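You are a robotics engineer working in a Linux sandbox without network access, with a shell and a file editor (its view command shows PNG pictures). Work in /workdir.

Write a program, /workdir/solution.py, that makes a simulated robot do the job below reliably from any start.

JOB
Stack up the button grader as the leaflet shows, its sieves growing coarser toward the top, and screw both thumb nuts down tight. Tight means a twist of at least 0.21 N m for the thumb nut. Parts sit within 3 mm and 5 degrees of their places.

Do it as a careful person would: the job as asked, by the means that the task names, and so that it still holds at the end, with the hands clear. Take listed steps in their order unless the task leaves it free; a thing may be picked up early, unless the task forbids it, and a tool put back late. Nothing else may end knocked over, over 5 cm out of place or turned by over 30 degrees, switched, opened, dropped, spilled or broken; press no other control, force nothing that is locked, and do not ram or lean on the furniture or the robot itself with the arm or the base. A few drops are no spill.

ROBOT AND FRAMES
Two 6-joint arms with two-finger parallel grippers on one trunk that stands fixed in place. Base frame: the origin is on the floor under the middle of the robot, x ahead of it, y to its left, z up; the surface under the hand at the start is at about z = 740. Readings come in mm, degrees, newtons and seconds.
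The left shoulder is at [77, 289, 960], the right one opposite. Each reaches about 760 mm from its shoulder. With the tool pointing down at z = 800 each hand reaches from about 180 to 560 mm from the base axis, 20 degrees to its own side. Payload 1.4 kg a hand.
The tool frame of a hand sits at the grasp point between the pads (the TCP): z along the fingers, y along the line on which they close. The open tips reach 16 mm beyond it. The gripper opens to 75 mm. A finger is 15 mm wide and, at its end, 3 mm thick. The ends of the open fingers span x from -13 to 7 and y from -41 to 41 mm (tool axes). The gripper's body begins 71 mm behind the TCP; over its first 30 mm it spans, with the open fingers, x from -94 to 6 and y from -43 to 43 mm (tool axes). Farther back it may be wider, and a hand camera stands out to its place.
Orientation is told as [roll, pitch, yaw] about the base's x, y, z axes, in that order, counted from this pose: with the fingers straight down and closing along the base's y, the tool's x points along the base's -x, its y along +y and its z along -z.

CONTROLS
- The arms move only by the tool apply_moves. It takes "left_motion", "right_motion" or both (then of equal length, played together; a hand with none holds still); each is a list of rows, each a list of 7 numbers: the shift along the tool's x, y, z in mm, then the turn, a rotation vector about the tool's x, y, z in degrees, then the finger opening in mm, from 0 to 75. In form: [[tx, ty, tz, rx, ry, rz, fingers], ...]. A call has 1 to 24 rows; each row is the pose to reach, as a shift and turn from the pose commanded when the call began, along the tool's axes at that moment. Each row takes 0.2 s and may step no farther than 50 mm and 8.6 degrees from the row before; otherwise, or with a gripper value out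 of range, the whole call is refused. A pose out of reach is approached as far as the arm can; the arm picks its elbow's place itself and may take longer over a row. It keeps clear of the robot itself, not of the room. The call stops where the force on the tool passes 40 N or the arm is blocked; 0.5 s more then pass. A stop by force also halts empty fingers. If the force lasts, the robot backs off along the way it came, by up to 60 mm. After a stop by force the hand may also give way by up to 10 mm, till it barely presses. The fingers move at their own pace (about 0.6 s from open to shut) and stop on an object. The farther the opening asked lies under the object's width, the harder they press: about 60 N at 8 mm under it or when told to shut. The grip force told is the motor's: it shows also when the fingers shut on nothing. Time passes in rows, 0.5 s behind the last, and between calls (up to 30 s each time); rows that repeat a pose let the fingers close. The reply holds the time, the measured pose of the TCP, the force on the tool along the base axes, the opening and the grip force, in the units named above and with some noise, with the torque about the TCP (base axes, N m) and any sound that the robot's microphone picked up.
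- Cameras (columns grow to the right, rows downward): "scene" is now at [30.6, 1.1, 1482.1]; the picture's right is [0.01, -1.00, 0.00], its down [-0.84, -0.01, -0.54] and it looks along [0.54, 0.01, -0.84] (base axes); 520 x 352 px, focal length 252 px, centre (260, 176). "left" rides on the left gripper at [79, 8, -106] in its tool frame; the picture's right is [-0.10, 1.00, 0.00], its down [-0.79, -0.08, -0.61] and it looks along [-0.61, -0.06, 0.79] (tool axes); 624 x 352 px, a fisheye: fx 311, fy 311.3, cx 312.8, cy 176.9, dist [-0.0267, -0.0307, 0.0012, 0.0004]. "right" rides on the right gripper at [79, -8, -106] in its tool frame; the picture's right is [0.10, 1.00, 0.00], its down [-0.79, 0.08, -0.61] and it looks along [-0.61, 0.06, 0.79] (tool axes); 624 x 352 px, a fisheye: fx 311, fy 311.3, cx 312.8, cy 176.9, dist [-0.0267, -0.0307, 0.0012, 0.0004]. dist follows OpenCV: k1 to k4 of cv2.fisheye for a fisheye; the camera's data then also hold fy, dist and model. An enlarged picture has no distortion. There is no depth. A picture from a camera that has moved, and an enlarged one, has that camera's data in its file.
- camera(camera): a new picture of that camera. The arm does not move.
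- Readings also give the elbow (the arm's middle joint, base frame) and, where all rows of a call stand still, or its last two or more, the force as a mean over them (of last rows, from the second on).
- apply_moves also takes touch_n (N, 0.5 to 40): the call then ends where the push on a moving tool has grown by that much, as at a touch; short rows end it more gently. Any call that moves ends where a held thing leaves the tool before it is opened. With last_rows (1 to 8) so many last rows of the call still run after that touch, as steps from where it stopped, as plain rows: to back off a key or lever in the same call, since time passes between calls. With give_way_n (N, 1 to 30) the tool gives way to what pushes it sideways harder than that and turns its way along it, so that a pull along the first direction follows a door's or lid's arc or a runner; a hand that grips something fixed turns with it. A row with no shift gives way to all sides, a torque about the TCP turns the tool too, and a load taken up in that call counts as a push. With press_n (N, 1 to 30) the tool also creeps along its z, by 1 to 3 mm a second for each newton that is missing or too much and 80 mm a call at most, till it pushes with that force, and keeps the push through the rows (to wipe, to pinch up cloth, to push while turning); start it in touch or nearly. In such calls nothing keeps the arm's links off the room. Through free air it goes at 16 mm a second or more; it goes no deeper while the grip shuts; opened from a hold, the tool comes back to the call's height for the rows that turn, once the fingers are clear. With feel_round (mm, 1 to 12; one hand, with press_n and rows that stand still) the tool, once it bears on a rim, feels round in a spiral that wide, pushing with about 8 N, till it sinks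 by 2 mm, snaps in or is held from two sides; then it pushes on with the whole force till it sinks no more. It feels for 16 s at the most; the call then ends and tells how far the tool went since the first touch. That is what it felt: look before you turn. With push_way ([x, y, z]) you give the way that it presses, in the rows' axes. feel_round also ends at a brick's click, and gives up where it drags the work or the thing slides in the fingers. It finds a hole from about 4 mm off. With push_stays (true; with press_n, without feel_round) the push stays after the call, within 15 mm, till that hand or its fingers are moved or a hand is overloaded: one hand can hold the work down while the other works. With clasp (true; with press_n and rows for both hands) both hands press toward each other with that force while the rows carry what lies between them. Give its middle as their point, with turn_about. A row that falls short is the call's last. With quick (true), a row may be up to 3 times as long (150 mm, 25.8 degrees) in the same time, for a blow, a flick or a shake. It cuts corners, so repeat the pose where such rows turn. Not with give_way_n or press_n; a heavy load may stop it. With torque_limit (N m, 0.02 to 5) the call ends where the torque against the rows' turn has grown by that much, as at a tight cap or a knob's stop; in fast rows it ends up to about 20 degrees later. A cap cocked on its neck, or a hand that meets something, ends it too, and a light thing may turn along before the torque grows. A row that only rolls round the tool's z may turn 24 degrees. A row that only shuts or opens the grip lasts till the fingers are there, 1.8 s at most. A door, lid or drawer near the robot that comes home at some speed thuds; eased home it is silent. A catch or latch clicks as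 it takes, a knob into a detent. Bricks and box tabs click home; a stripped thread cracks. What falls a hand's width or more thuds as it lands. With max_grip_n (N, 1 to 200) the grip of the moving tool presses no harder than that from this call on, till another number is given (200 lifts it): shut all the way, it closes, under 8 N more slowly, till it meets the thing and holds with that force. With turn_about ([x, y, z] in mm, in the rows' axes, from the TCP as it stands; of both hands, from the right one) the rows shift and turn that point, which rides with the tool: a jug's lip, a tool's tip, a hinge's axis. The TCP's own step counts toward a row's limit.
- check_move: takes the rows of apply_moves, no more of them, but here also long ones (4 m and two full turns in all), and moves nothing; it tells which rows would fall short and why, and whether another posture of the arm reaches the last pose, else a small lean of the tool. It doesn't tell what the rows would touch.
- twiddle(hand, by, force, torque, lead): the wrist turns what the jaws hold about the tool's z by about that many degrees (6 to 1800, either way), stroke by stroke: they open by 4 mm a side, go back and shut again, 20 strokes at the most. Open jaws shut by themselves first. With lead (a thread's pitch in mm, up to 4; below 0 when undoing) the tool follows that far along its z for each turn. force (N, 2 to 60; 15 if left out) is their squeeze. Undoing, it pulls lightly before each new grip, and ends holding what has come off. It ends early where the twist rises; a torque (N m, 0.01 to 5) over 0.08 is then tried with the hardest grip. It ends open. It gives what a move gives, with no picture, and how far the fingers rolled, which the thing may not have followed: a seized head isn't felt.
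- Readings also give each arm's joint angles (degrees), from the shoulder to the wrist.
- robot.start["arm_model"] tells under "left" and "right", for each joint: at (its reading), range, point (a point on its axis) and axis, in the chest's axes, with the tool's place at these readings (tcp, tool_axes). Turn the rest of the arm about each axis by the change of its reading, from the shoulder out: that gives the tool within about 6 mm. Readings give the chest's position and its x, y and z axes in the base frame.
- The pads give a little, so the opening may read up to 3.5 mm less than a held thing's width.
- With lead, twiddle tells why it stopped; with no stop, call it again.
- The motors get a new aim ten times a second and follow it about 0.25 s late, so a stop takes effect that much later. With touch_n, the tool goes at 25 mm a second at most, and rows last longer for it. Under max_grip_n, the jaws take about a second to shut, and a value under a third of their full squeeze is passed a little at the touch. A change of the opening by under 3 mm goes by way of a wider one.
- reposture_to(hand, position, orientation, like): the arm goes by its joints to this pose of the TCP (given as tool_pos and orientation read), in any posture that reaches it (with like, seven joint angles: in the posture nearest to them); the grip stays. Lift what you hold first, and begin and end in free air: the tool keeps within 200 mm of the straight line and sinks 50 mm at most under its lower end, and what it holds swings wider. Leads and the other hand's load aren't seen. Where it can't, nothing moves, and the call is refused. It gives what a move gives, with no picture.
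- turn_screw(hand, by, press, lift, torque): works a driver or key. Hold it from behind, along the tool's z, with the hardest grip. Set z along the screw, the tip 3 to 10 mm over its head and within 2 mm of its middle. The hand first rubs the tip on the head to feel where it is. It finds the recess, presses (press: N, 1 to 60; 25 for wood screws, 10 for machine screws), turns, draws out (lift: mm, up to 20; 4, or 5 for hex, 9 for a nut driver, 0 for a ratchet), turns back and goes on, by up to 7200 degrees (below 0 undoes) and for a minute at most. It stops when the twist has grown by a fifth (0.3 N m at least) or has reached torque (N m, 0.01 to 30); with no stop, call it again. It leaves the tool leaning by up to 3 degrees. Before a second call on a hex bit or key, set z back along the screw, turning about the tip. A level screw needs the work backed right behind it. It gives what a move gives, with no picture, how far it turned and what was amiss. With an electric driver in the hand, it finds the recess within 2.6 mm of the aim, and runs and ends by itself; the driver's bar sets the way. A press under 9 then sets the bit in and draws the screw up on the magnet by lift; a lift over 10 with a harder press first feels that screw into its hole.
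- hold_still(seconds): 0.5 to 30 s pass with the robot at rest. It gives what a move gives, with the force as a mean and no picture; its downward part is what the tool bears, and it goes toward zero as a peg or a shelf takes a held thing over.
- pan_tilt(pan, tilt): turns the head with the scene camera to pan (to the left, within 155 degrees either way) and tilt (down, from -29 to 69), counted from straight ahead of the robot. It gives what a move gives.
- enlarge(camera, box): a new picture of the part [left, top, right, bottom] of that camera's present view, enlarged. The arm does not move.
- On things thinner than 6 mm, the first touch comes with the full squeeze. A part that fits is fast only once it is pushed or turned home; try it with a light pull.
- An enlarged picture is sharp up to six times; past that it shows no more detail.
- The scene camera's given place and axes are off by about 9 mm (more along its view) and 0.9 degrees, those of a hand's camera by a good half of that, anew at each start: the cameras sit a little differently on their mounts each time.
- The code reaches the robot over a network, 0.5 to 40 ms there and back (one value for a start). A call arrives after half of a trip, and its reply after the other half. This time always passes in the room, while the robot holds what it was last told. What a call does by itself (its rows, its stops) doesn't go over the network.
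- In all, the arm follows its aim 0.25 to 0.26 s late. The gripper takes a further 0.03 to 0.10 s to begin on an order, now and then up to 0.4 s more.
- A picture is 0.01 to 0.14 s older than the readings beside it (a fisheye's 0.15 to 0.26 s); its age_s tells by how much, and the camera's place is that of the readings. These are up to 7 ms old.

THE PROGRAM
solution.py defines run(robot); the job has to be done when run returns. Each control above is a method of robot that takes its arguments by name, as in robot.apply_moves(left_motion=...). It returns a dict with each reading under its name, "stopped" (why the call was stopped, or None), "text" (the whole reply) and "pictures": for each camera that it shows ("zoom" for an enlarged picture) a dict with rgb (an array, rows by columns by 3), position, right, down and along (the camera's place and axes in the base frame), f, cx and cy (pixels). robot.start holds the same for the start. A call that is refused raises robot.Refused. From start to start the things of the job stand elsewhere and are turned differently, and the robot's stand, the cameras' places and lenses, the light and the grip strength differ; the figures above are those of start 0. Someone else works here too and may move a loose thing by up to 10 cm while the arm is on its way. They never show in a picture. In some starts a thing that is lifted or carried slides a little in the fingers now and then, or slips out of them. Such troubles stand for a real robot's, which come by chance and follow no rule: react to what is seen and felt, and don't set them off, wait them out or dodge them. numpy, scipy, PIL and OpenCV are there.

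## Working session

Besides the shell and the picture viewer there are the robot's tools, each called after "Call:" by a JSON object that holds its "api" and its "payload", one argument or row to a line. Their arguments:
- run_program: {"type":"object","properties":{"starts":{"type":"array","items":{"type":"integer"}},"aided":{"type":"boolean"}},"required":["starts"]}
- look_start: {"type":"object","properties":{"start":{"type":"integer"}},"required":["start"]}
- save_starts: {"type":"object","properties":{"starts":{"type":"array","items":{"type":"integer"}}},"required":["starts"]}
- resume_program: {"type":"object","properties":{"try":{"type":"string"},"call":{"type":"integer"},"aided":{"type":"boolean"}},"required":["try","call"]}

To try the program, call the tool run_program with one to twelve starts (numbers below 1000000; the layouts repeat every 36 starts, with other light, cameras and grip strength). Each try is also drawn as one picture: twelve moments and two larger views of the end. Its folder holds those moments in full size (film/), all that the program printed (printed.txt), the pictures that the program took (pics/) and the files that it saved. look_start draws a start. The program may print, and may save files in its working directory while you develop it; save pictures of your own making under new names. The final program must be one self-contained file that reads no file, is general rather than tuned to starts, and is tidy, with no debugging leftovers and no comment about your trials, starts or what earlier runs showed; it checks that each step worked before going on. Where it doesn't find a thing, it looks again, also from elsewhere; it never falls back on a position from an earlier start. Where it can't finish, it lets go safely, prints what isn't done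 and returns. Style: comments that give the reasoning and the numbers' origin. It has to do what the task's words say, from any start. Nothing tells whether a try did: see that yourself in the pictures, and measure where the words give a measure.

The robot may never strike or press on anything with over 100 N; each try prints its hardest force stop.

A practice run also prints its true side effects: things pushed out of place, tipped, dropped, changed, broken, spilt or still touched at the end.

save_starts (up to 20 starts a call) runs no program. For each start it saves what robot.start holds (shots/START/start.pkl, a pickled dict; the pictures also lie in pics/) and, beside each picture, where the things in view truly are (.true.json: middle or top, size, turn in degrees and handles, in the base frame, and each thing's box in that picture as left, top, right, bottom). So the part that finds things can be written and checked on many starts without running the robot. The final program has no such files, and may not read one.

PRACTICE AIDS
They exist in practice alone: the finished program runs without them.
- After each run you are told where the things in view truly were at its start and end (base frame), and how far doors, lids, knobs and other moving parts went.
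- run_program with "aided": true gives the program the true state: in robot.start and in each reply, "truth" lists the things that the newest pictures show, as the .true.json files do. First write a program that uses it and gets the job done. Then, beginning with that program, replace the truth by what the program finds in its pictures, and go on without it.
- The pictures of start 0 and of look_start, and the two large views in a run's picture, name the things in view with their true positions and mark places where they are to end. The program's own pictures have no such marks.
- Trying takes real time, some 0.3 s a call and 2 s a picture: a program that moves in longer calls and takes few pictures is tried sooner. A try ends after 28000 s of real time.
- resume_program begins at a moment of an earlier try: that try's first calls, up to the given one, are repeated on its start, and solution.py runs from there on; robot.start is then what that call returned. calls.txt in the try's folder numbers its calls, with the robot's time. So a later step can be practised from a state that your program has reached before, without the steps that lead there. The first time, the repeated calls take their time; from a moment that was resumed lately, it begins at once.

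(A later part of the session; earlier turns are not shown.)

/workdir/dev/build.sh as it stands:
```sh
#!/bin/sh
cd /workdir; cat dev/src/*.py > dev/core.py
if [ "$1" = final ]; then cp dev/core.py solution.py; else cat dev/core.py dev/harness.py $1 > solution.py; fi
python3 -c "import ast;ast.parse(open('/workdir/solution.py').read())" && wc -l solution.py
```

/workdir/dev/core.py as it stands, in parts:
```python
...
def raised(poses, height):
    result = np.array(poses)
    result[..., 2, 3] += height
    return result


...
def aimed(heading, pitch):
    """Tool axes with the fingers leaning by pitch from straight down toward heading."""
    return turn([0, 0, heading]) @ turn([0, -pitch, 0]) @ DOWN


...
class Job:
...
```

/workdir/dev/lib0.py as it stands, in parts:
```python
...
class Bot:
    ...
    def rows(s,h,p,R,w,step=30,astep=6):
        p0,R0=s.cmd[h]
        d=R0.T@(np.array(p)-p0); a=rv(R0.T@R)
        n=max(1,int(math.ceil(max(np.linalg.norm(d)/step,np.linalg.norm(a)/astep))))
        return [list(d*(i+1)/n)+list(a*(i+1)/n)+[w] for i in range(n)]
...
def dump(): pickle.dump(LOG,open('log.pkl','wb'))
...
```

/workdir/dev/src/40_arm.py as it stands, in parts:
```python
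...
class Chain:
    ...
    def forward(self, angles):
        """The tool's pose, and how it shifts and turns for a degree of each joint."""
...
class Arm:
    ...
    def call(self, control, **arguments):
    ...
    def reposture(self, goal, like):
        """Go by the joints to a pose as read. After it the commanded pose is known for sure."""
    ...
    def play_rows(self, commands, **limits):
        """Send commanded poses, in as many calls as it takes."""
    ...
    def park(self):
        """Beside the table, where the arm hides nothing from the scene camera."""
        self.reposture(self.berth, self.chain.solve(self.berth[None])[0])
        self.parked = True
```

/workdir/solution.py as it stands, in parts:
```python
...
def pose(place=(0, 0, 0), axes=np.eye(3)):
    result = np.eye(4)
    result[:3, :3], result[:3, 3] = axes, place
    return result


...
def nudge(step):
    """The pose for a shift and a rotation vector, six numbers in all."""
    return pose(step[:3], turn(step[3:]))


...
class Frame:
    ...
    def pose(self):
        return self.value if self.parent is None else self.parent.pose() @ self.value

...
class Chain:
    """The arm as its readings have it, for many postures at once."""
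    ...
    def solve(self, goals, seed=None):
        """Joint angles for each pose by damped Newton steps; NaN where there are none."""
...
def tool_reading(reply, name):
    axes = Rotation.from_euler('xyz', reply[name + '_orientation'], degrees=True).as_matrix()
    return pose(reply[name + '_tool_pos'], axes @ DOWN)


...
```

```bash
cd /workdir; grep -v "  fit p" runs/013_start0/notes.txt | cut -c1-260 | head -190
```

```text
[22 4s] survey: missing []
[22 4s]   err base(-8.9,-5.0,-0.5) catc(-10.7,-3.9,0.5) pink(-7.8,-6.0,0.5) teal(-11.2,-5.4,0.5) oran(-7.8,-3.9,0.5) purp(-10.9,-6.1,0.5) lid(-8.5,-4.4,0.5) clam(-9.8,-4.4,0.0) coll(-8.6,-4.3,-0.0) coll(-9.2,-4.0,-0.0) thum(-8.7,-3.2,0.5) thum(-10.0,-4.4,0.5)
[35 32s]   err base(-8.6,-5.0,-0.5) catc(-10.6,-3.7,0.5) pink(-6.7,-6.0,0.5) teal(-11.1,-5.3,0.5) oran(-7.1,-3.6,0.5) purp(-10.8,-6.3,0.5) lid(-7.6,-4.3,0.5) clam(-9.4,-4.1,-0.0) coll(-8.0,-4.1,0.0) coll(-8.8,-3.6,-0.0) thum(-8.0,-2.8,0.5) thum(-9.8,-4.1,0.5)
[51 68s]   err base(-8.3,-5.1,-0.5) catc(-10.2,-3.9,0.5) pink(-6.7,-6.0,0.5) teal(-10.7,-5.5,0.5) oran(-7.0,-3.8,0.5) purp(-10.2,-6.3,0.5) lid(-7.5,-4.4,0.5) clam(-9.1,-4.3,-0.0) coll(-7.9,-4.2,-0.0) coll(-8.6,-3.8,0.0) thum(-7.8,-3.0,0.5) thum(-9.6,-4.3,0.5)
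[51 68s] CHECKPOINT 51
[51 68s] PLAN catch pan 0.99 ('right', 27.999999999999996, np.float64(8.0))
[61 82s] settle [-0.27 -0.55 -0.33 -0.04 -0.12 -0.43]
[62 83s] grasp miss [-0.99 -0.95 -1.27 -0.07  0.14 -0.02]
[64 85s] settle [ 2.56  1.33  1.36  0.12 -0.26  0.17]
[65 87s] gripped catch pan 3.4 36.4 [ 2.71  1.45  1.47  0.13 -0.28  0.25]
[65 87s]   err catc(-8.9,-3.8,-1.5 t2)
[68 90s] in hand [-3.   -0.29 -0.79  0.99  1.08 -0.53]
[68 90s]   err catc(-10.1,-5.1,-0.2 t2)
[68 90s] place heading 64.0 0.39
[75 103s] seen ['base', 'catch pan', 'orange sieve', 'lid', 'clamp bar'] [ 1.03  1.62 34.98  0.66 -1.22  0.24]
[75 103s]   err base(-8.3,-5.0,-0.5) catc(-8.6,-5.6,-0.5 t2)
[78 106s] seen ['base', 'catch pan', 'orange sieve', 'lid', 'clamp bar', 'collar', 'collar', 'thumb nut'] [ 1.42  0.31 14.31  0.23 -0.42 -0.02]
[78 106s]   err base(-8.3,-5.0,-0.5) catc(-9.0,-4.8,-0.2 t1)
[84 111s] settle [-0.3  -0.22 -0.77  0.05  0.3  -0.18] [ 0.5   0.34 10.52 -0.05 -0.3   0.18]
[85 112s] down [-1.32 -0.64 -0.72  0.1   0.31  0.19] [-4.2, -2.0, 2.0]
[87 113s] down seen [-0.85 -0.29 -0.09 -0.17 -0.11  0.21]
[87 113s]   err base(-8.3,-5.0,-0.5) catc(-9.2,-5.3,-0.6)
[91 117s] released catch pan True [-0.1   0.21 -0.04 -0.34  0.01 -0.  ]
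[91 117s]   err base(-8.3,-5.0,-0.5) catc(-8.6,-5.1,-0.5)
[92 121s] CHECKPOINT 92
[92 121s] PLAN pink sieve 1.16 ('left', 41.0, np.float64(-16.0))
[105 145s] settle [ 0.13  0.53 -0.01  0.07 -0.11 -0.14]
[106 146s] grasp miss [ 0.41 -1.26 -0.08 -0.02 -0.1  -0.23]
[108 148s] settle [-1.31  0.89  0.03  0.15  0.28  0.13]
[109 149s] gripped pink sieve 3.3 36.1 [-1.06  1.27 -0.31  0.07  0.27  0.27]
[109 149s]   err pink(-7.5,-3.9,-0.5)
[112 152s] in hand [ 0.41 -0.18  0.49 -0.97 -1.4   0.84]
[112 152s]   err pink(-6.8,-6.0,-0.4)
[112 152s] place heading -56.0 0.16
[118 162s] seen ['base', 'catch pan', 'pink sieve', 'teal sieve', 'clamp bar', 'thumb nut'] [ 1.66 -0.96 34.23 -0.12 -0.7  -0.05]
[118 162s]   err catc(-8.8,-5.6,-0.4) pink(-9.8,-4.0,-1.3 t1)
[121 165s] seen ['base', 'catch pan', 'pink sieve', 'teal sieve', 'clamp bar', 'thumb nut'] [-0.97  1.32  9.18 -0.42  0.17  0.05]
[121 165s]   err catc(-8.8,-5.6,-0.4) pink(-10.2,-4.6,-1.3 t2)
[127 170s] settle [-2.81  2.22 -3.99  0.2   0.13 -0.13] [ 2.82 -2.23 13.49 -0.2  -0.13  0.13]
[128 171s] down [-1.02  0.9  -0.76  0.2   0.28  0.03] [1.5, -1.9, 3.1]
[130 172s] down seen [ 0.11  0.66  0.23  0.42 -0.28  0.06]
[130 172s]   err catc(-9.8,-6.6,-0.4) pink(-9.2,-4.5,-1.2 t1)
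[134 176s] released pink sieve True [ 0.21 -0.08 -0.35  0.36 -0.42  0.  ]
[134 176s]   err base(-8.2,-5.1,-0.5) pink(-8.1,-5.0,-0.8)
[135 179s] CHECKPOINT 135
[135 179s] PLAN teal sieve 0.61 ('right', 27.999999999999996, np.float64(16.0))
[148 204s] settle [-0.13  0.53 -0.49  0.08  0.03 -0.14]
[149 205s] grasp miss [-0.39 -1.44 -0.27 -0.01 -0.   -0.2 ]
[151 207s] settle [ 1.04  1.25  0.69 -0.05 -0.21  0.25]
[152 208s] gripped teal sieve 3.7 35.9 [ 2.52  2.37  1.16  0.02 -0.51  0.05]
[152 208s]   err teal(-10.3,-3.5,-0.5)
[155 211s] in hand [-4.06 -0.03  0.23  0.34 -0.55 -0.18]
[155 211s]   err teal(-9.2,-4.6,0.3)
[155 211s] place heading 56.0 0.13
[161 222s] seen ['base', 'pink sieve', 'teal sieve', 'orange sieve', 'lid', 'clamp bar', 'collar', 'thumb nut'] [ 7.74  5.3  42.04  0.85 -1.47  0.07]
[161 222s]   err pink(-8.4,-4.7,-0.5) teal(-7.9,-5.0,-0.4 t2)
[164 225s] seen ['base', 'pink sieve', 'teal sieve', 'orange sieve', 'lid', 'clamp bar', 'collar', 'collar', 'thumb nut'] [ 1.81 -1.91 15.09 -0.07 -0.19  0.02]
[164 225s]   err pink(-8.4,-4.7,-0.5) teal(-8.5,-4.9,-0.4)
[168 229s] settle [ 0.02  0.34 -0.01  0.04 -0.07 -0.04] [-0.04 -0.33  9.47 -0.04  0.07  0.04]
[169 231s] down [-2.58 -0.63 -0.97 -0.21  0.58  0.16] [-0.3, -0.8, 4.4]
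[171 232s] down seen [-2.   -0.48 -0.22 -0.26  0.36  0.2 ]
[171 232s]   err pink(-4.7,-2.5,-3.5) teal(-8.2,-4.5,-0.7)
[175 236s] released teal sieve True [ 0.56  1.37 -0.68  0.25  0.22  0.  ]
[175 236s]   err base(-8.3,-5.1,-0.5) teal(-7.6,-4.4,-1.2)
[176 239s] CHECKPOINT 176
[176 239s] PLAN orange sieve 0.58 ('right', 27.999999999999996, np.float64(72.0))
[186 251s] settle [-0.11 -0.48  0.02  0.03 -0.    0.14]
[187 252s] grasp miss [ 1.56 -0.15 -0.27 -0.22 -0.08 -0.02]
[189 254s] settle [ 0.13  2.96  2.25  0.38  0.03 -0.11]
[190 256s] gripped orange sieve 3.5 36.6 [-0.86  1.95 -0.6   0.07  0.34 -0.05]
[190 256s]   err oran(-8.2,-4.8,-0.5 t1)
[193 258s] in hand [-2.51  0.    1.68  0.6  -0.08 -0.32]
[193 258s]   err oran(-6.3,-3.3,-0.2 t1)
[193 258s] place heading 48.0 0.06
[199 268s] seen ['base', 'teal sieve', 'orange sieve', 'purple sieve', 'lid', 'clamp bar', 'collar', 'thumb nut'] [ 2.12  2.4  36.32  0.42 -0.83 -0.01]
[199 268s]   err teal(-7.7,-4.9,-0.6) oran(-8.5,-4.8,-0.2 t1)
[202 271s] seen ['base', 'teal sieve', 'orange sieve', 'purple sieve', 'lid', 'clamp bar', 'collar', 'collar', 'thumb nut'] [-2.29 -0.75 10.25 -0.21  0.64 -0.13]
[202 271s]   err teal(-7.8,-4.8,-0.6) oran(-8.5,-4.8,-0.2)
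[204 273s] settle [-0.24  0.32  0.2   0.02 -0.06  0.13] [ 0.14 -0.42  9.27 -0.02  0.06 -0.13]
[205 274s] down [-3.   -1.13 -0.55 -0.3   0.53 -0.02] [2.1, 0.3, 6.9]
[207 276s] down seen [-2.69 -0.85 -0.03 -0.27  0.5   0.04]
[207 276s]   err teal(-7.7,-3.9,-0.6) oran(-8.9,-4.9,-0.5)
[211 280s] released orange sieve True [-0.65  1.34 -0.29  0.33  0.27  0.  ]
[211 280s]   err base(-8.4,-5.1,-0.5) oran(-7.7,-4.7,-0.8)
[212 283s] CHECKPOINT 212
[212 283s] PLAN purple sieve 0.8 ('right', 35.0, np.float64(16.0))
[223 296s] settle [ 0.2   0.29  0.01  0.04 -0.04  0.1 ]
[224 297s] grasp miss [ 3.48  1.79  4.89  0.12 -0.67 -0.06]
[226 299s] settle [ 0.44 -0.07  0.39  0.05  0.25 -0.02]
[227 301s] gripped purple sieve 3.4 36.5 [ 0.65 -0.17  0.38  0.05  0.25  0.08]
[227 301s]   err purp(-10.0,-7.3,-0.5 t1)
[230 303s] in hand [-1.37  0.02  0.06  0.92 -0.76 -0.64]
[230 303s]   err purp(-9.5,-6.4,-0.1 t2)
[230 303s] place heading 40.0 0.02
[236 312s] seen ['base', 'teal sieve', 'orange sieve', 'purple sieve', 'lid', 'clamp bar', 'collar', 'thumb nut'] [ 1.29 -0.37 32.9   0.17  0.06 -0.5 ]
[236 312s]   err oran(-7.2,-4.5,-0.5) purp(-8.1,-4.5,-0.6 t1)
[239 315s] seen ['base', 'teal sieve', 'orange sieve', 'purple sieve', 'lid', 'clamp bar', 'collar', 'thumb nut'] [-0.75  1.7  13.43 -0.4   0.59  0.05]
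[239 315s]   err oran(-7.3,-4.5,-0.5) purp(-8.0,-4.3,-0.1 t1)
[245 320s] settle [ 0.08 -0.57 -1.05 -0.21  0.    0.05] [-0.11  0.64 10.43  0.21 -0.   -0.05]
[246 321s] down [-3.34 -1.21 -0.95  0.02  0.59 -0.26] [0.4, 0.3, 3.1]
[248 322s] down seen [-2.58 -1.03  0.27 -0.48  0.59 -0.27]
[248 322s]   err oran(-7.4,-3.5,-0.6) purp(-8.8,-4.0,-0.2)
[252 327s] released purple sieve True [-0.64  0.54 -0.76  0.11  0.17  0.  ]
[252 327s]   err base(-8.4,-5.2,-0.5) purp(-7.0,-4.7,-1.2)
[253 329s] CHECKPOINT 253
[253 329s] PLAN lid 0.95 ('right', 41.0, np.float64(40.0))
[261 338s] settle [0.32 0.11 0.48 0.13 0.19 0.03]
[262 340s] grasp miss [-1.23 -0.15 -0.17  0.03  0.25  0.08]
[264 341s] settle [-3.55 -1.25 -2.58 -0.75  0.44 -0.09]
[265 343s] gripped lid 15.0 39.3 [-3.81 -1.28 -1.58 -0.63  0.49 -0.23]
[265 343s]   err lid(-8.7,-3.3,-0.4)
[268 346s] in hand [ 3.83  0.12 -1.72 -0.01  0.5   0.01]
[268 346s]   err lid(-8.1,-4.2,1.2)
[268 346s] place heading 24.0 0.06
[274 354s] seen ['purple sieve', 'lid'] [ 2.31  0.71 32.09 -0.25 -0.08 -0.26]
[274 354s]   err purp(-6.8,-4.4,-0.5) lid(-7.2,-4.4,0.6)
[277 357s] seen ['orange sieve', 'purple sieve', 'lid'] [-2.01  0.02  9.96  0.02  0.25  0.09]
[277 357s]   err purp(-7.0,-4.4,-0.5) lid(-7.4,-4.1,0.5)
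[283 362s] settle [ 0.3   0.52  1.39  0.15 -0.29  0.1 ] [-0.47 -0.61  8.11 -0.15  0.29 -0.1 ]
[284 363s] down [-2.56 -1.27 -0.01 -0.19  0.48 -0.04] [-0.3, -1.0, 2.8]
[286 364s] down seen [-1.89 -0.5   0.59  0.03 -0.12 -0.03]
[286 364s]   err purp(-7.4,-3.9,-0.7) lid(-7.4,-3.7,0.1)
[290 369s] released lid True [ 0.    0.82  0.01  0.   -0.11  0.  ]
[290 369s]   err base(-8.4,-5.2,-0.5) lid(-7.3,-4.1,-0.5)
[291 370s] CHECKPOINT 291
[291 370s] PLAN clamp bar 3.51 ('right', 46.0, np.float64(87.38628336544588))
[304 387s] settle [-1.75  0.61 -0.01  0.1   0.14  0.14]
[305 388s] grasp miss [-0.15 -0.22 -0.59  0.04  0.03 -0.06]
[305 388s] settle [-0.15 -0.22 -0.59  0.04  0.03 -0.06]
[306 389s] gripped clamp bar 31.6 48.7 [-0.08 -0.48 -0.56  0.02  0.07 -0.09]
[306 389s]   err clam(-9.1,-4.5,-0.0)
[309 394s] in hand [ 0.34 -0.01  0.18 -0.03  0.09  0.05]
[309 394s]   err clam(-7.0,-4.2,0.3 t1)
[309 394s] place heading 87.66 1.04
[315 402s] seen ['purple sieve', 'lid', 'collar', 'thumb nut'] [ 0.24 -0.17 55.65  0.08  0.05 -0.1 ]
[315 402s]   err lid(-7.5,-4.3,-0.4) clam(-7.3,-4.4,-0.3)
[318 405s] seen ['orange sieve', 'purple sieve', 'lid', 'collar', 'thumb nut'] [-0.56  0.52 37.42  0.16 -0.08 -0.02]
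[318 405s]   err lid(-7.5,-4.3,-0.4) clam(-7.1,-4.7,-0.5)
[324 411s] settle [-0.26  0.19 -2.17  0.06 -0.    0.14] [ 0.28 -0.21 35.66 -0.06  0.   -0.14]
[325 413s] down [ 0.67  0.26 -0.25 -0.08 -0.52  0.29] [4.0, 1.1, 4.1]
[327 414s] down seen [ 0.32  1.43  0.74 -0.01 -0.57  0.27]
[327 414s]   err lid(-9.4,-5.4,-0.4) clam(-8.3,-3.8,-1.2 t1)
[331 419s] released clamp bar True [-0.18  0.4   0.73  0.07  0.07 -0.11]
[331 419s]   err base(-8.5,-5.3,-0.5) clam(-8.9,-5.4,-0.2)
[332 421s] CHECKPOINT 332
[332 421s] PLAN collar 0.55 ('right', 27.999999999999996, np.float64(64.0))
[345 436s] settle [-0.7  -0.44 -0.6   0.08  0.07 -0.01]
[346 437s] grasp miss [ 1.73  0.54 -0.09  0.14 -0.13 -0.1 ]
[348 439s] settle [-1.91  0.65  0.24 -0.02 -0.05  0.29]
[349 440s] gripped collar 20.8 21.6 [-3.1  -1.   -0.49 -0.45  0.17  0.39]
[349 440s]   err coll(-10.9,-3.4,-0.1)
[352 443s] in hand [ 2.26  0.04 -0.31 -0.11  0.24  0.06]
[352 443s]   err coll(-8.0,-3.2,0.0)
[352 443s] place heading 24.0 0.07
[358 451s] seen ['base', 'pink sieve', 'teal sieve', 'purple sieve', 'lid', 'clamp bar', 'collar'] [-0.94 -0.15 44.67  0.1   0.48  0.02]
[358 451s]   err clam(-8.4,-5.0,-0.9) coll(-8.2,-4.3,-1.2 t1)
[361 454s] seen ['base', 'pink sieve', 'teal sieve', 'purple sieve', 'lid', 'clamp bar', 'collar'] [-1.08  0.32 26.46 -0.18  0.05 -0.11]
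[361 454s]   err clam(-8.4,-4.9,-0.8) coll(-7.4,-3.8,-1.4)
[367 460s] settle [-0.68 -0.42  1.24  0.19 -0.09 -0.12] [ 0.64  0.36 20.25 -0.19  0.09  0.12]
[368 462s] down [ 0.96 -0.24 -0.34  0.24 -0.03  0.23] [2.4, 1.9, 5.3]
[370 463s] down seen [ 1.24  0.49 -0.32  0.32 -0.52  0.19]
[370 463s]   err clam(-7.4,-4.8,-1.7) coll(-8.1,-4.7,-1.2)
[374 468s] released collar True [ 0.39 -0.15  0.56  0.32  0.29  0.  ]
[374 468s]   err base(-8.5,-5.3,-0.5) coll(-9.1,-5.7,-0.3)
[375 469s] CHECKPOINT 375
[375 469s] PLAN collar 0.75 ('left', 35.0, np.float64(-48.0))
[392 498s] settle [-0.12 -0.04 -0.14 -0.12  0.01  0.24]
[393 500s] grasp miss [-0.24  0.02  0.96  0.14  0.1  -0.24]
[393 500s] settle [-0.24  0.02  0.96  0.14  0.1  -0.24]
[394 501s] gripped collar 20.3 23.0 [ 0.03  0.41  1.04  0.24  0.19 -0.18]
[394 501s]   err coll(-8.6,-3.0,0.0)
[397 504s] in hand [-0.47 -0.05 -0.07  0.05 -0.26 -0.04]
[397 504s]   err coll(-8.5,-4.4,-0.7)
[397 504s] place heading -32.0 0.13
[404 515s] seen ['teal sieve', 'purple sieve', 'lid', 'clamp bar', 'collar', 'collar'] [-0.01 -0.94 43.31  0.5   0.48 -0.06]
[404 515s]   err coll(-8.9,-6.3,-0.8) coll(-7.8,-5.3,-0.7 t1)
[407 519s] seen ['pink sieve', 'teal sieve', 'purple sieve', 'lid', 'clamp bar', 'collar', 'collar'] [-0.31  0.34 21.61  0.69  0.66  0.  ]
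[407 519s]   err coll(-8.9,-6.3,-0.8) coll(-7.1,-6.0,-1.4 t1)
[409 522s] settle [ 0.08 -0.45 -0.04  0.03 -0.03 -0.08] [-0.09  0.45 21.54 -0.03  0.03  0.08]
[410 524s] down [ 0.43  0.05  0.15  0.07 -0.08  0.28] [1.3, -0.1, 3.6]
[412 525s] down seen [ 1.04 -0.29  0.36  0.55  0.61  0.34]
[412 525s]   err coll(-8.8,-6.2,-1.8) coll(-6.7,-5.6,-1.6 t1)
[416 530s] released collar True [-0.11 -0.39  0.54 -0.1  -0.27 -0.  ]
[416 530s]   err base(-8.6,-5.3,-0.4) coll(-7.4,-5.4,-0.5)
[417 531s] CHECKPOINT 417
[417 531s] cpu 44.51 pictures 99
```

View /workdir/runs/013_start0/film.png

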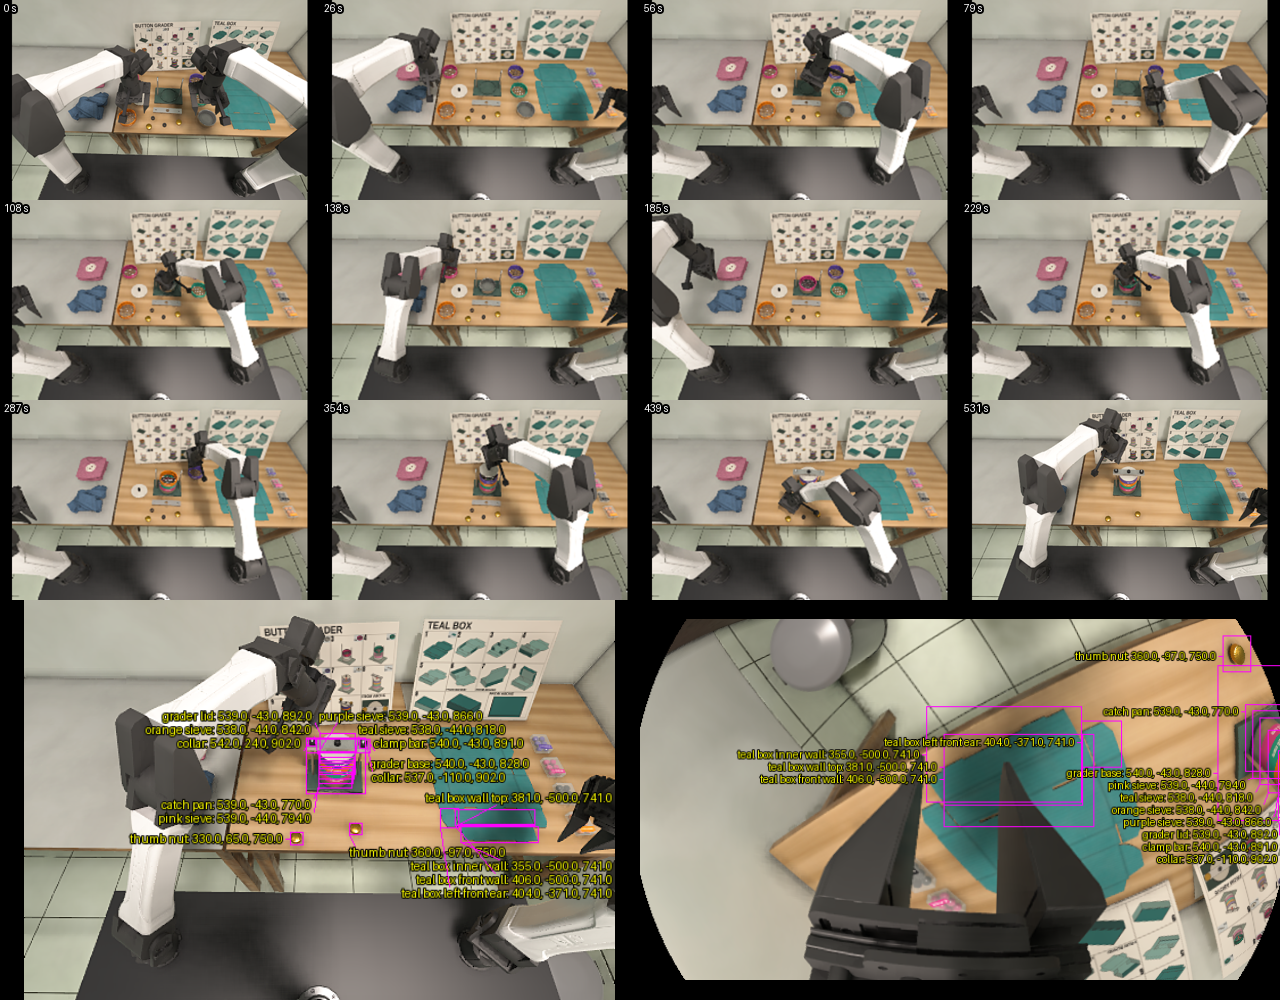

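```bash
cd /workdir; export OMP_NUM_THREADS=1 OPENBLAS_NUM_THREADS=1; cat > dev/leads.py <<'E'
import sys,pickle,numpy as np
sys.path.insert(0,'/workdir')
import solution as S
def series(d):
    start,log=pickle.load(open(d+'/log.pkl','rb'));out={}
    for name in('left','right'):
        ch=S.Chain(start['arm_model'][name],start['chest position']);cmd=S.tool_reading(start,name);rows=[]
        for n,(c,k,r) in enumerate(log):
            if isinstance(r,str): continue
            seq=None
            if c=='reposture_to' and k['hand']==name:
                cmd=S.pose(k['position'],S.Rotation.from_euler('xyz',k['orientation'],degrees=True).as_matrix()@S.DOWN);seq=[cmd]
            elif c=='apply_moves' and name+'_motion' in k:
                seq=[cmd@S.nudge(np.array(x[:6])) for x in k[name+'_motion']];cmd=seq[-1]
            elif c=='hold_still': seq=[cmd]
            if seq is None: continue
            m=np.array(r[name+'_joint angles'])[S.JOINTS];m=ch.solve(S.tool_reading(r,name)[None],m)[0]
            q=ch.solve(np.array(seq),m)
            rows.append(dict(n=n+1,c=c,q=q,m=m,t=r['t'],F=r[name+'_wrist_force'],M=r[name+'_moment'],w=r[name+'_width'],stop=r['stopped']))
        out[name]=rows
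    return out
if __name__=='__main__':
    R=series(sys.argv[1])[sys.argv[2]];a,b=int(sys.argv[3]),int(sys.argv[4])
    f=lambda v:' '.join(f'{x:6.2f}' for x in v)
    for p,r in zip(R,R[1:]):
        if a<=r['n']<=b: print(f"{r['n']:3} {r['c'][:4]}{len(r['q']):3} dq {f(r['q'][-1]-p['q'][-1])} | dm {f(r['m']-p['m'])} | lead {f(r['q'][-1]-r['m'])}")
E
python3 dev/leads.py runs/013_start0 right 52 92; python3 dev/leads.py runs/013_start0 left 98 130
```

```text
 52 appl 20 dq -20.98 -11.60  47.97 -65.68   5.25   6.82 | dm -20.51 -10.49  46.82 -63.90   4.24   5.65 | lead  -0.20  -0.73   0.72  -1.10   0.44   0.66
 53 appl  3 dq   0.86   3.22   1.00  -2.66   0.04   0.20 | dm   0.18   1.84   1.23  -2.88   0.10   0.27 | lead   0.48   0.65   0.49  -0.89   0.37   0.59
 54 hold  1 dq   0.00  -0.00   0.00  -0.00   0.00   0.00 | dm   0.01  -0.02   0.02  -0.00   0.00   0.00 | lead   0.47   0.67   0.47  -0.88   0.37   0.58
 56 appl  6 dq   6.84  11.16  -8.62  -3.66   2.99   5.92 | dm   7.13  11.12  -7.78  -3.30   2.92   6.26 | lead   0.18   0.70  -0.37  -1.24   0.43   0.24
 57 hold  1 dq  -0.00  -0.00   0.00  -0.00  -0.00  -0.00 | dm   0.00  -0.02  -0.01   0.02  -0.00  -0.00 | lead   0.18   0.72  -0.37  -1.26   0.43   0.24
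 59 appl  2 dq  -1.45   0.73   1.45  -1.13  -1.38  -1.23 | dm  -1.03   0.71   0.88  -1.95  -0.37  -0.69 | lead  -0.23   0.74   0.20  -0.44  -0.58  -0.30
 60 appl  1 dq   0.96   0.03  -1.03   1.50   0.01   0.07 | dm   0.47   0.15  -0.08   0.46   0.05   0.04 | lead   0.27   0.62  -0.75   0.60  -0.62  -0.27
 61 appl  1 dq   0.01  -1.65  -0.24   0.39  -0.02   0.00 | dm  -0.01  -0.16  -0.52   0.61  -0.34  -0.28 | lead   0.29  -0.87  -0.47   0.38  -0.30   0.01
 62 appl  4 dq   0.04   5.16   1.99  -6.09   1.25   0.90 | dm   0.14   3.53   1.06  -4.81   0.48   0.52 | lead   0.20   0.77   0.46  -0.89   0.48   0.39
 63 appl  1 dq  -0.85   0.09   0.19  -0.10   0.01  -0.02 | dm  -0.45   0.16   0.16  -0.32  -0.02  -0.04 | lead  -0.20   0.70   0.49  -0.67   0.51   0.41
 64 appl  1 dq   0.80  -1.67   0.03   1.47   0.00   0.00 | dm   0.36  -0.20   0.52   0.22   0.09   0.12 | lead   0.25  -0.77  -0.00   0.59   0.42   0.29
 65 appl  1 dq   0.00  -0.00   0.00  -0.00   0.00   0.00 | dm  -0.02   0.03   0.03  -0.05   0.04   0.07 | lead   0.27  -0.79  -0.03   0.63   0.38   0.22
 66 appl  6 dq  -0.79 -10.11  -4.86  13.63   0.45   0.01 | dm  -0.31  -9.60  -4.32  13.98   0.28   0.17 | lead  -0.21  -1.30  -0.57   0.28   0.55   0.06
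 67 hold  1 dq  -0.00   0.00  -0.00   0.00  -0.00  -0.00 | dm  -0.03   0.01  -0.05   0.03  -0.01  -0.03 | lead  -0.18  -1.31  -0.53   0.25   0.56   0.09
 69 appl 24 dq   5.63  26.47 -70.94  48.39 -24.21 -42.37 | dm   5.33  24.52 -70.28  48.29 -22.87 -41.62 | lead   0.12   0.64  -1.18   0.35  -0.78  -0.66
 70 appl  5 dq   0.44   1.68  -2.72   1.25  -2.04  -3.62 | dm   0.29   1.80  -3.10   1.61  -2.45  -3.62 | lead   0.27   0.52  -0.80  -0.01  -0.38  -0.67
 71 hold  1 dq   0.00   0.00  -0.00   0.00  -0.00  -0.00 | dm   0.01   0.02  -0.06   0.03   0.00   0.01 | lead   0.26   0.50  -0.74  -0.04  -0.38  -0.68
 73 appl 17 dq   0.17   4.26  27.82 -32.51   1.29  -0.13 | dm   0.36   4.13  26.96 -31.52   0.59  -0.31 | lead   0.07   0.62   0.12  -1.02   0.32  -0.50
 74 hold  1 dq   0.00   0.00  -0.00   0.00  -0.00  -0.00 | dm   0.01  -0.01   0.04  -0.04   0.00   0.01 | lead   0.06   0.63   0.07  -0.99   0.32  -0.51
 76 appl  4 dq  -0.77   2.85  -1.23  -1.13   0.12   1.01 | dm  -0.44   2.62  -0.15  -1.56   0.03   0.21 | lead  -0.27   0.86  -1.00  -0.56   0.41   0.29
 77 hold  1 dq  -0.00   0.00  -0.00   0.00  -0.00  -0.00 | dm  -0.01   0.00  -0.05   0.05  -0.00  -0.01 | lead  -0.26   0.86  -0.95  -0.61   0.42   0.29
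 79 appl  2 dq   0.71   0.53  -0.08  -0.20   0.02   0.02 | dm   0.33   0.80  -0.06  -0.07   0.04   0.18 | lead   0.11   0.59  -0.97  -0.74   0.39   0.13
 80 appl  1 dq   0.02  -1.78   0.01  -0.00   0.00  -0.06 | dm  -0.02  -0.06  -0.51   0.02  -0.07  -0.04 | lead   0.15  -1.13  -0.45  -0.76   0.47   0.11
 81 appl  1 dq   0.03  -0.25   1.11  -0.01   0.00  -0.87 | dm  -0.07  -0.13   0.81  -0.19   0.05  -0.46 | lead   0.24  -1.26  -0.15  -0.58   0.42  -0.31
 82 appl  1 dq   0.07  -0.10  -1.18   1.30   0.00   0.90 | dm   0.03  -0.09  -0.13   0.39   0.01   0.49 | lead   0.29  -1.27  -1.20   0.33   0.42   0.10
 83 appl  1 dq   0.05  -0.03  -0.11  -1.24   0.00  -0.83 | dm   0.14  -0.01  -0.65  -0.09   0.13  -0.35 | lead   0.20  -1.29  -0.67  -0.83   0.29  -0.37
 84 appl  1 dq  -0.74  -0.02   1.25  -0.05  -1.04   0.03 | dm  -0.24  -0.21   0.70  -0.33  -0.05  -0.08 | lead  -0.31  -1.10  -0.12  -0.55  -0.70  -0.26
 85 appl  4 dq  -0.10   3.78   0.93  -0.19  -0.30   1.14 | dm  -0.23   1.18   0.58  -1.19  -0.57   0.04 | lead  -0.17   1.50   0.22   0.45  -0.43   0.84
 86 hold  1 dq   0.00  -0.00   0.00  -0.00   0.00   0.00 | dm  -0.00  -0.01  -0.01   0.02  -0.00  -0.00 | lead  -0.17   1.51   0.23   0.44  -0.43   0.84
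 88 appl  1 dq  -0.00   0.00  -0.00   0.00  -0.00  -0.00 | dm   0.01   0.22   0.06  -0.07   0.06   0.04 | lead  -0.18   1.29   0.17   0.51  -0.49   0.80
 89 appl  6 dq  -0.14  -6.48  -4.42   8.15  -0.26  -0.46 | dm  -0.09  -4.04  -3.39   7.86  -0.16   0.14 | lead  -0.23  -1.15  -0.86   0.80  -0.59   0.21
 90 hold  1 dq  -0.00   0.00  -0.00   0.00  -0.00  -0.00 | dm  -0.01   0.01  -0.05   0.04  -0.00  -0.01 | lead  -0.23  -1.16  -0.81   0.76  -0.59   0.21
 92 appl 11 dq  -0.07  -1.00 -26.35  29.21   1.14  -0.81 | dm  -0.14  -3.47 -25.40  28.57   0.34  -0.19 | lead  -0.16   1.31  -1.77   1.40   0.21  -0.40
 98 appl  3 dq   0.00   0.99   1.93  -1.67   1.17  -0.90 | dm   0.09   0.79   1.02  -1.92   0.44  -0.31 | lead   0.23   0.98   0.59  -0.54   0.48  -0.39
 99 hold  1 dq  -0.00   0.00  -0.00   0.00  -0.00  -0.00 | dm   0.01  -0.02   0.04  -0.02   0.01   0.01 | lead   0.22   1.00   0.55  -0.52   0.47  -0.40
101 appl  4 dq  -0.98   2.98   0.44  -3.14  -1.05  -0.12 | dm  -0.49   2.97   0.87  -3.24  -0.07  -0.24 | lead  -0.26   1.01   0.12  -0.42  -0.51  -0.28
102 hold  1 dq  -0.00   0.00  -0.00   0.00  -0.00  -0.00 | dm  -0.01   0.07  -0.13   0.17  -0.00  -0.01 | lead  -0.25   0.94   0.26  -0.59  -0.51  -0.27
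104 appl  2 dq   0.83   0.61  -1.47  -0.19  -0.30   1.01 | dm   0.33   0.71  -0.83  -0.47  -0.48   0.19 | lead   0.25   0.84  -0.39  -0.31  -0.33   0.55
105 appl  1 dq   0.02  -1.71   0.96   1.00   1.06   0.05 | dm   0.07  -0.17   0.14   0.41   0.34   0.28 | lead   0.20  -0.70   0.44   0.27   0.39   0.31
106 appl  4 dq  -0.84   3.69   0.80  -3.74  -0.03  -0.95 | dm  -0.45   1.99   1.05  -3.03   0.05  -0.19 | lead  -0.19   1.01   0.19  -0.43   0.31  -0.45
107 appl  1 dq   0.85   0.10  -0.94  -0.05  -0.98  -0.04 | dm   0.32   0.35  -0.55   0.21  -0.21  -0.14 | lead   0.33   0.76  -0.21  -0.69  -0.46  -0.35
108 appl  1 dq   0.06  -1.81   0.91  -0.12  -0.04   0.01 | dm   0.09  -0.13   0.22  -0.58  -0.22   0.01 | lead   0.30  -0.92   0.49  -0.23  -0.28  -0.34
109 appl  1 dq  -0.00   0.00  -0.00   0.00  -0.00  -0.00 | dm   0.05  -0.05   0.01   0.15   0.01  -0.12 | lead   0.25  -0.86   0.48  -0.38  -0.28  -0.22
110 appl  6 dq   0.06  -5.88  -4.38   8.82   0.16  -0.35 | dm   0.00  -5.35  -2.50   7.86  -0.05  -0.31 | lead   0.31  -1.39  -1.40   0.57  -0.08  -0.27
111 hold  1 dq   0.00  -0.00   0.00  -0.00   0.00   0.00 | dm  -0.00   0.04  -0.04   0.01  -0.00  -0.00 | lead   0.32  -1.43  -1.35   0.56  -0.07  -0.27
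113 appl 16 dq  23.07  -8.40 -16.29  28.10 -11.72 -12.07 | dm  23.29  -8.67 -17.18  29.00 -11.48 -11.68 | lead   0.10  -1.16  -0.46  -0.34  -0.31  -0.66
114 hold  1 dq   0.00   0.00  -0.00   0.00  -0.00  -0.00 | dm  -0.02   0.04  -0.17   0.13  -0.01  -0.01 | lead   0.12  -1.20  -0.29  -0.47  -0.30  -0.64
116 appl 14 dq  -0.90   3.57  25.46 -27.48  -0.05   0.05 | dm  -0.44   1.85  24.40 -26.59   0.12  -0.20 | lead  -0.34   0.52   0.76  -1.36  -0.47  -0.39
117 hold  1 dq   0.00  -0.00   0.00  -0.00   0.00   0.00 | dm  -0.01  -0.02   0.02   0.01  -0.01  -0.01 | lead  -0.34   0.54   0.75  -1.37  -0.46  -0.38
119 appl  4 dq  -0.08   1.75   1.45  -2.61  -0.36   0.86 | dm  -0.19   1.68   2.60  -3.74  -0.54   0.21 | lead  -0.22   0.61  -0.40  -0.23  -0.29   0.27
120 hold  1 dq  -0.00   0.00  -0.00   0.00  -0.00  -0.00 | dm  -0.01   0.02  -0.04   0.02  -0.00  -0.01 | lead  -0.21   0.59  -0.36  -0.25  -0.28   0.27
122 appl  1 dq   0.92   0.47  -1.50   0.98   1.31  -1.07 | dm   0.47   0.26  -0.69   0.75   0.94  -0.38 | lead   0.23   0.80  -1.17  -0.02   0.09  -0.42
123 appl  1 dq   0.02   0.15  -0.33  -0.04  -0.99   0.93 | dm   0.08   0.11  -0.29   0.13  -0.66   0.22 | lead   0.17   0.84  -1.21  -0.18  -0.24   0.29
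124 appl  1 dq  -0.78   0.06  -0.03  -0.68   0.77   0.01 | dm  -0.32   0.20  -0.41   0.06   0.16   0.01 | lead  -0.28   0.69  -0.83  -0.93   0.37   0.29
125 appl  1 dq  -0.02  -1.87   1.17  -0.17   0.07   0.00 | dm  -0.07  -0.23   0.36  -0.76   0.01   0.06 | lead  -0.24  -0.94  -0.02  -0.34   0.43   0.23
126 appl  1 dq   0.78   0.02   0.09   0.88   0.05  -0.01 | dm   0.34  -0.01   0.66   0.36   0.14   0.09 | lead   0.20  -0.91  -0.59   0.18   0.35   0.13
127 appl  2 dq   0.00   1.77  -1.22   0.08  -0.00   0.00 | dm  -0.00   0.47  -2.13   1.03  -0.01   0.03 | lead   0.21   0.39   0.32  -0.77   0.35   0.11
128 appl  5 dq   0.01   1.40   2.92  -0.53  -0.21  -0.32 | dm   0.00   0.53   2.25  -2.13  -0.01  -0.19 | lead   0.22   1.27   0.99   0.82   0.16  -0.03
129 hold  1 dq  -0.00   0.00  -0.00   0.00  -0.00  -0.00 | dm  -0.03   0.04  -0.05   0.05  -0.11  -0.03 | lead   0.25   1.22   1.05   0.78   0.27   0.01
```

```bash
cd /workdir; export OMP_NUM_THREADS=1 OPENBLAS_NUM_THREADS=1; python3 - <<'E'
import sys;sys.path.insert(0,'dev')
from leads import *
d='runs/013_start0';start,log=pickle.load(open(d+'/log.pkl','rb'));A=series(d)
f=lambda v:' '.join(f'{x:6.2f}' for x in v)
for name,a,b in(('left',113,130),('right',76,85),('right',220,228),('right',259,266)):
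    ch=S.Chain(start['arm_model'][name],start['chest position']);R=A[name]
    for p,r in zip(R,R[1:]):
        if a<=r['n']<=b:
            T,J=ch.forward(r['m']);tau=-(np.degrees(np.array(r['F'])@J[:3])/1000+np.array(r['M'])@J[3:])/S.STIFFNESS
            print(f"{r['n']:3} {r['c'][:4]}{len(r['q']):3} dt{r['t']-p['t']:4.1f} q3 {r['m'][2]:5.1f} dm {f((r['m']-p['m'])[:4])} | lead {f((r['q'][-1]-r['m'])[:4])} | tau/k {f(tau[:4])}")
    print()
print(log[126][2]['text'])
E
```

```text
113 appl 16 dt 4.2 q3  44.2 dm  23.29  -8.67 -17.18  29.00 | lead   0.10  -1.16  -0.46  -0.34 | tau/k  -0.22  -0.69  -0.52  -3.89
114 hold  1 dt 1.0 q3  44.1 dm  -0.02   0.04  -0.17   0.13 | lead   0.12  -1.20  -0.29  -0.47 | tau/k   0.23   0.19   0.78  13.55
116 appl 14 dt 3.6 q3  68.5 dm  -0.44   1.85  24.40 -26.59 | lead  -0.34   0.52   0.76  -1.36 | tau/k  -0.10   0.52   0.24  -0.33
117 hold  1 dt 1.0 q3  68.5 dm  -0.01  -0.02   0.02   0.01 | lead  -0.34   0.54   0.75  -1.37 | tau/k  -0.49   0.36   0.25   0.95
119 appl  4 dt 1.8 q3  71.1 dm  -0.19   1.68   2.60  -3.74 | lead  -0.22   0.61  -0.40  -0.23 | tau/k  -0.68  -0.96  -1.94 -21.65
120 hold  1 dt 1.0 q3  71.1 dm  -0.01   0.02  -0.04   0.02 | lead  -0.21   0.59  -0.36  -0.25 | tau/k  -0.48   0.08  -0.41  -6.25
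122 appl  1 dt 1.1 q3  70.4 dm   0.47   0.26  -0.69   0.75 | lead   0.23   0.80  -1.17  -0.02 | tau/k  -0.20  -0.33  -1.15 -14.55
123 appl  1 dt 0.7 q3  70.1 dm   0.08   0.11  -0.29   0.13 | lead   0.17   0.84  -1.21  -0.18 | tau/k  -0.13  -0.91  -1.93 -22.18
124 appl  1 dt 0.8 q3  69.7 dm  -0.32   0.20  -0.41   0.06 | lead  -0.28   0.69  -0.83  -0.93 | tau/k  -0.30  -0.77  -1.41 -15.85
125 appl  1 dt 0.7 q3  70.0 dm  -0.07  -0.23   0.36  -0.76 | lead  -0.24  -0.94  -0.02  -0.34 | tau/k   0.09  -0.20   0.60   9.94
126 appl  1 dt 0.8 q3  70.7 dm   0.34  -0.01   0.66   0.36 | lead   0.20  -0.91  -0.59   0.18 | tau/k  -0.04  -0.78  -0.80  -6.94
127 appl  2 dt 0.9 q3  68.6 dm  -0.00   0.47  -2.13   1.03 | lead   0.21   0.39   0.32  -0.77 | tau/k   0.34  -0.54  -1.21 -14.26
128 appl  5 dt 1.6 q3  70.8 dm   0.00   0.53   2.25  -2.13 | lead   0.22   1.27   0.99   0.82 | tau/k  -0.15   1.58   1.36  10.93
129 hold  1 dt 1.0 q3  70.8 dm  -0.03   0.04  -0.05   0.05 | lead   0.25   1.22   1.05   0.78 | tau/k   0.07   1.37   0.89   5.51

 76 appl  4 dt 1.6 q3  79.1 dm  -0.44   2.62  -0.15  -1.56 | lead  -0.27   0.86  -1.00  -0.56 | tau/k  -0.13   0.09  -0.43  -7.08
 77 hold  1 dt 1.0 q3  79.0 dm  -0.01   0.00  -0.05   0.05 | lead  -0.26   0.86  -0.95  -0.61 | tau/k  -0.25  -0.42  -0.82  -9.34
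 79 appl  2 dt 1.3 q3  79.0 dm   0.33   0.80  -0.06  -0.07 | lead   0.11   0.59  -0.97  -0.74 | tau/k  -0.13  -0.43  -0.92 -10.62
 80 appl  1 dt 0.7 q3  78.5 dm  -0.02  -0.06  -0.51   0.02 | lead   0.15  -1.13  -0.45  -0.76 | tau/k  -0.10  -0.93  -1.24 -11.60
 81 appl  1 dt 1.0 q3  79.3 dm  -0.07  -0.13   0.81  -0.19 | lead   0.24  -1.26  -0.15  -0.58 | tau/k   0.28  -0.79  -0.90  -7.63
 82 appl  1 dt 0.7 q3  79.2 dm   0.03  -0.09  -0.13   0.39 | lead   0.29  -1.27  -1.20   0.33 | tau/k   0.29  -0.60   0.54  11.93
 83 appl  1 dt 0.8 q3  78.5 dm   0.14  -0.01  -0.65  -0.09 | lead   0.20  -1.29  -0.67  -0.83 | tau/k   0.35  -1.40  -1.47 -12.03
 84 appl  1 dt 0.8 q3  79.2 dm  -0.24  -0.21   0.70  -0.33 | lead  -0.31  -1.10  -0.12  -0.55 | tau/k   0.08   0.35   1.90  23.79
 85 appl  4 dt 1.3 q3  79.8 dm  -0.23   1.18   0.58  -1.19 | lead  -0.17   1.50   0.22   0.45 | tau/k  -0.20   0.09  -0.76 -11.38

220 appl  3 dt 1.4 q3  60.8 dm   0.35   0.19   1.48  -1.66 | lead   0.34   1.14  -0.23  -0.07 | tau/k   0.50   0.95   0.67   3.82
221 appl  1 dt 0.8 q3  59.3 dm   0.21   0.59  -1.53   1.50 | lead   0.23   0.75  -0.16   0.01 | tau/k   0.00  -0.48  -1.86 -25.40
222 appl  1 dt 0.7 q3  59.1 dm  -0.36  -0.07  -0.23  -0.29 | lead  -0.28  -1.63   1.31  -0.86 | tau/k  -0.21   0.35   0.88  11.73
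223 appl  2 dt 1.0 q3  60.2 dm  -0.07  -0.39   1.16  -0.28 | lead  -0.26  -1.57   0.99  -0.73 | tau/k  -0.16  -0.03   0.84  13.02
224 appl  4 dt 1.3 q3  61.9 dm  -0.12   2.15   1.68  -3.08 | lead  -0.13   0.72   0.29  -0.58 | tau/k  -0.44  -0.55  -0.96 -11.21
225 appl  2 dt 1.0 q3  59.6 dm   0.36  -0.19  -2.32   1.38 | lead   0.33  -1.63   0.88  -1.03 | tau/k   0.33  -0.71  -0.58  -4.31
226 appl  2 dt 0.9 q3  62.0 dm   0.12  -0.28   2.35  -1.99 | lead   0.28  -1.34   0.38  -0.30 | tau/k   0.18  -0.33   0.10   3.49
227 appl  1 dt 1.7 q3  62.1 dm   0.03  -0.06   0.12  -0.07 | lead   0.26  -1.28   0.26  -0.23 | tau/k   0.13   0.04   0.47   6.61
228 appl  6 dt 1.7 q3  58.2 dm  -0.02  -5.41  -3.83   8.34 | lead   0.29  -1.52  -0.69   0.23 | tau/k   0.27  -1.22  -0.76  -3.59

259 hold  1 dt 1.0 q3  60.4 dm  -0.00   0.01   0.01  -0.01 | lead  -0.22   1.13   0.41  -0.92 | tau/k  -0.34   0.62   0.33   1.18
261 appl  2 dt 1.1 q3  61.0 dm  -0.09   0.41   0.61  -0.98 | lead  -0.31   1.21   0.12  -0.62 | tau/k   0.01   0.60   0.39   2.22
262 appl  4 dt 1.4 q3  61.2 dm  -0.07   2.28   0.18  -2.57 | lead  -0.28   1.06   0.46  -0.69 | tau/k  -0.35   1.01   0.56   2.52
263 appl  1 dt 0.7 q3  61.7 dm  -0.01  -0.31   0.56   0.45 | lead  -0.26  -1.11   0.06  -0.11 | tau/k   0.11   0.48   1.82  23.53
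264 appl  2 dt 1.0 q3  61.1 dm  -0.22   0.21  -0.68  -0.98 | lead  -0.04   1.06  -0.19  -0.12 | tau/k  -0.04   0.60   1.13  12.29
265 appl  1 dt 1.6 q3  60.9 dm   0.02   0.20  -0.18   0.10 | lead  -0.06   0.86  -0.01  -0.23 | tau/k  -0.05   0.02  -0.37  -5.25
266 appl  6 dt 1.7 q3  58.2 dm  -0.12  -5.53  -2.68   7.91 | lead  -0.24  -1.35  -1.43   0.40 | tau/k   0.58  -1.56  -1.91 -19.24

t: 169.6
left_tool_pos: [505.8, -65.9, 818.5]
left_orientation: [-4.5, -38.0, -53.1]
left_wrist_force: [-4.0, 4.4, 0.1]
left_moment: [-0.01, -0.01, -0.02]
left_width: 3.4
left_grip_force: 36.7
left_joint angles: [36.2, 53.8, 0.0, 68.4, 22.2, 75.3, -13.8]
left_elbow: [247.0, 163.2, 1116.6]
right_tool_pos: [231.9, -469.0, 988.6]
right_orientation: [0.8, 0.4, -40.5]
right_wrist_force: [1.7, -1.1, -0.5]
right_moment: [0.05, -0.03, -0.04]
right_width: 17.7
right_grip_force: 0.1
right_joint angles: [-44.3, 3.2, 0.0, 99.4, 77.9, 89.3, -3.9]
right_elbow: [85.6, -324.2, 1222.3]
left joints allow a turn about the tool's z of: [100.0, -130.0]
chest position: [0.0, 0.0, 960.0]
chest axes: [[1.0, 0.0, 0.0], [0.0, 1.0, 0.0], [0.0, 0.0, 1.0]]
head pan, tilt: [0.0, 60.0]
```

```bash
cd /workdir; cat > dev/x_ik.py <<'E'

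def _run(robot):
    j = Job(robot); arm = j.arms[1]; arm.park()
    goal = pose([600, -270, 870], aimed(10, 33)); q0 = arm.chain.solve(goal[None])[0]
    arm.reposture(raised(goal, 80), q0); arm.reposture(goal, q0)
    rng = np.random.default_rng(1); out = []; last = q0.copy()
    for mode in 'ABCDEF':
        for k in range(26):
            m = arm.links.motors
            s = np.where(rng.random(6) < 0.5 + np.clip((q0 - m) / 6, -.5, .5), 1, -1)
            aim = m + s * (np.array([.25, 1.2, .7, .5, .55, .35]) + np.array([.3, .9, 1.1, 1.0, .8, .8]))
            e = np.eye(6)
            rows = {'A': [aim], 'B': [aim] * 4, 'C': [aim, aim - .6 * s[5] * e[5], aim, aim - .6 * s[5] * e[5], aim],
                    'D': [aim, aim - .3 * s[0] * e[0], aim, aim - .3 * s[0] * e[0], aim],
                    'E': list(np.linspace(last, aim, 7)[1:]),
                    'F': [aim - .8 * s * [.25, 1.2, .7, .5, .55, .35] * 2 - s * [.1, .1, .3, .5, .3, .3], aim]}[mode]
            arm.play_rows(arm.chain.forward(np.array(rows))[0])
            m1 = arm.links.motors.copy()
            arm.call('hold_still', seconds=0.5)
            out.append((mode, s, last.copy(), aim, m, m1, arm.links.motors.copy())); last = aim
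    pickle.dump((q0, out), open('ik.pkl', 'wb'))
E
dev/build.sh dev/x_ik.py
```

```text
1487 solution.py
```

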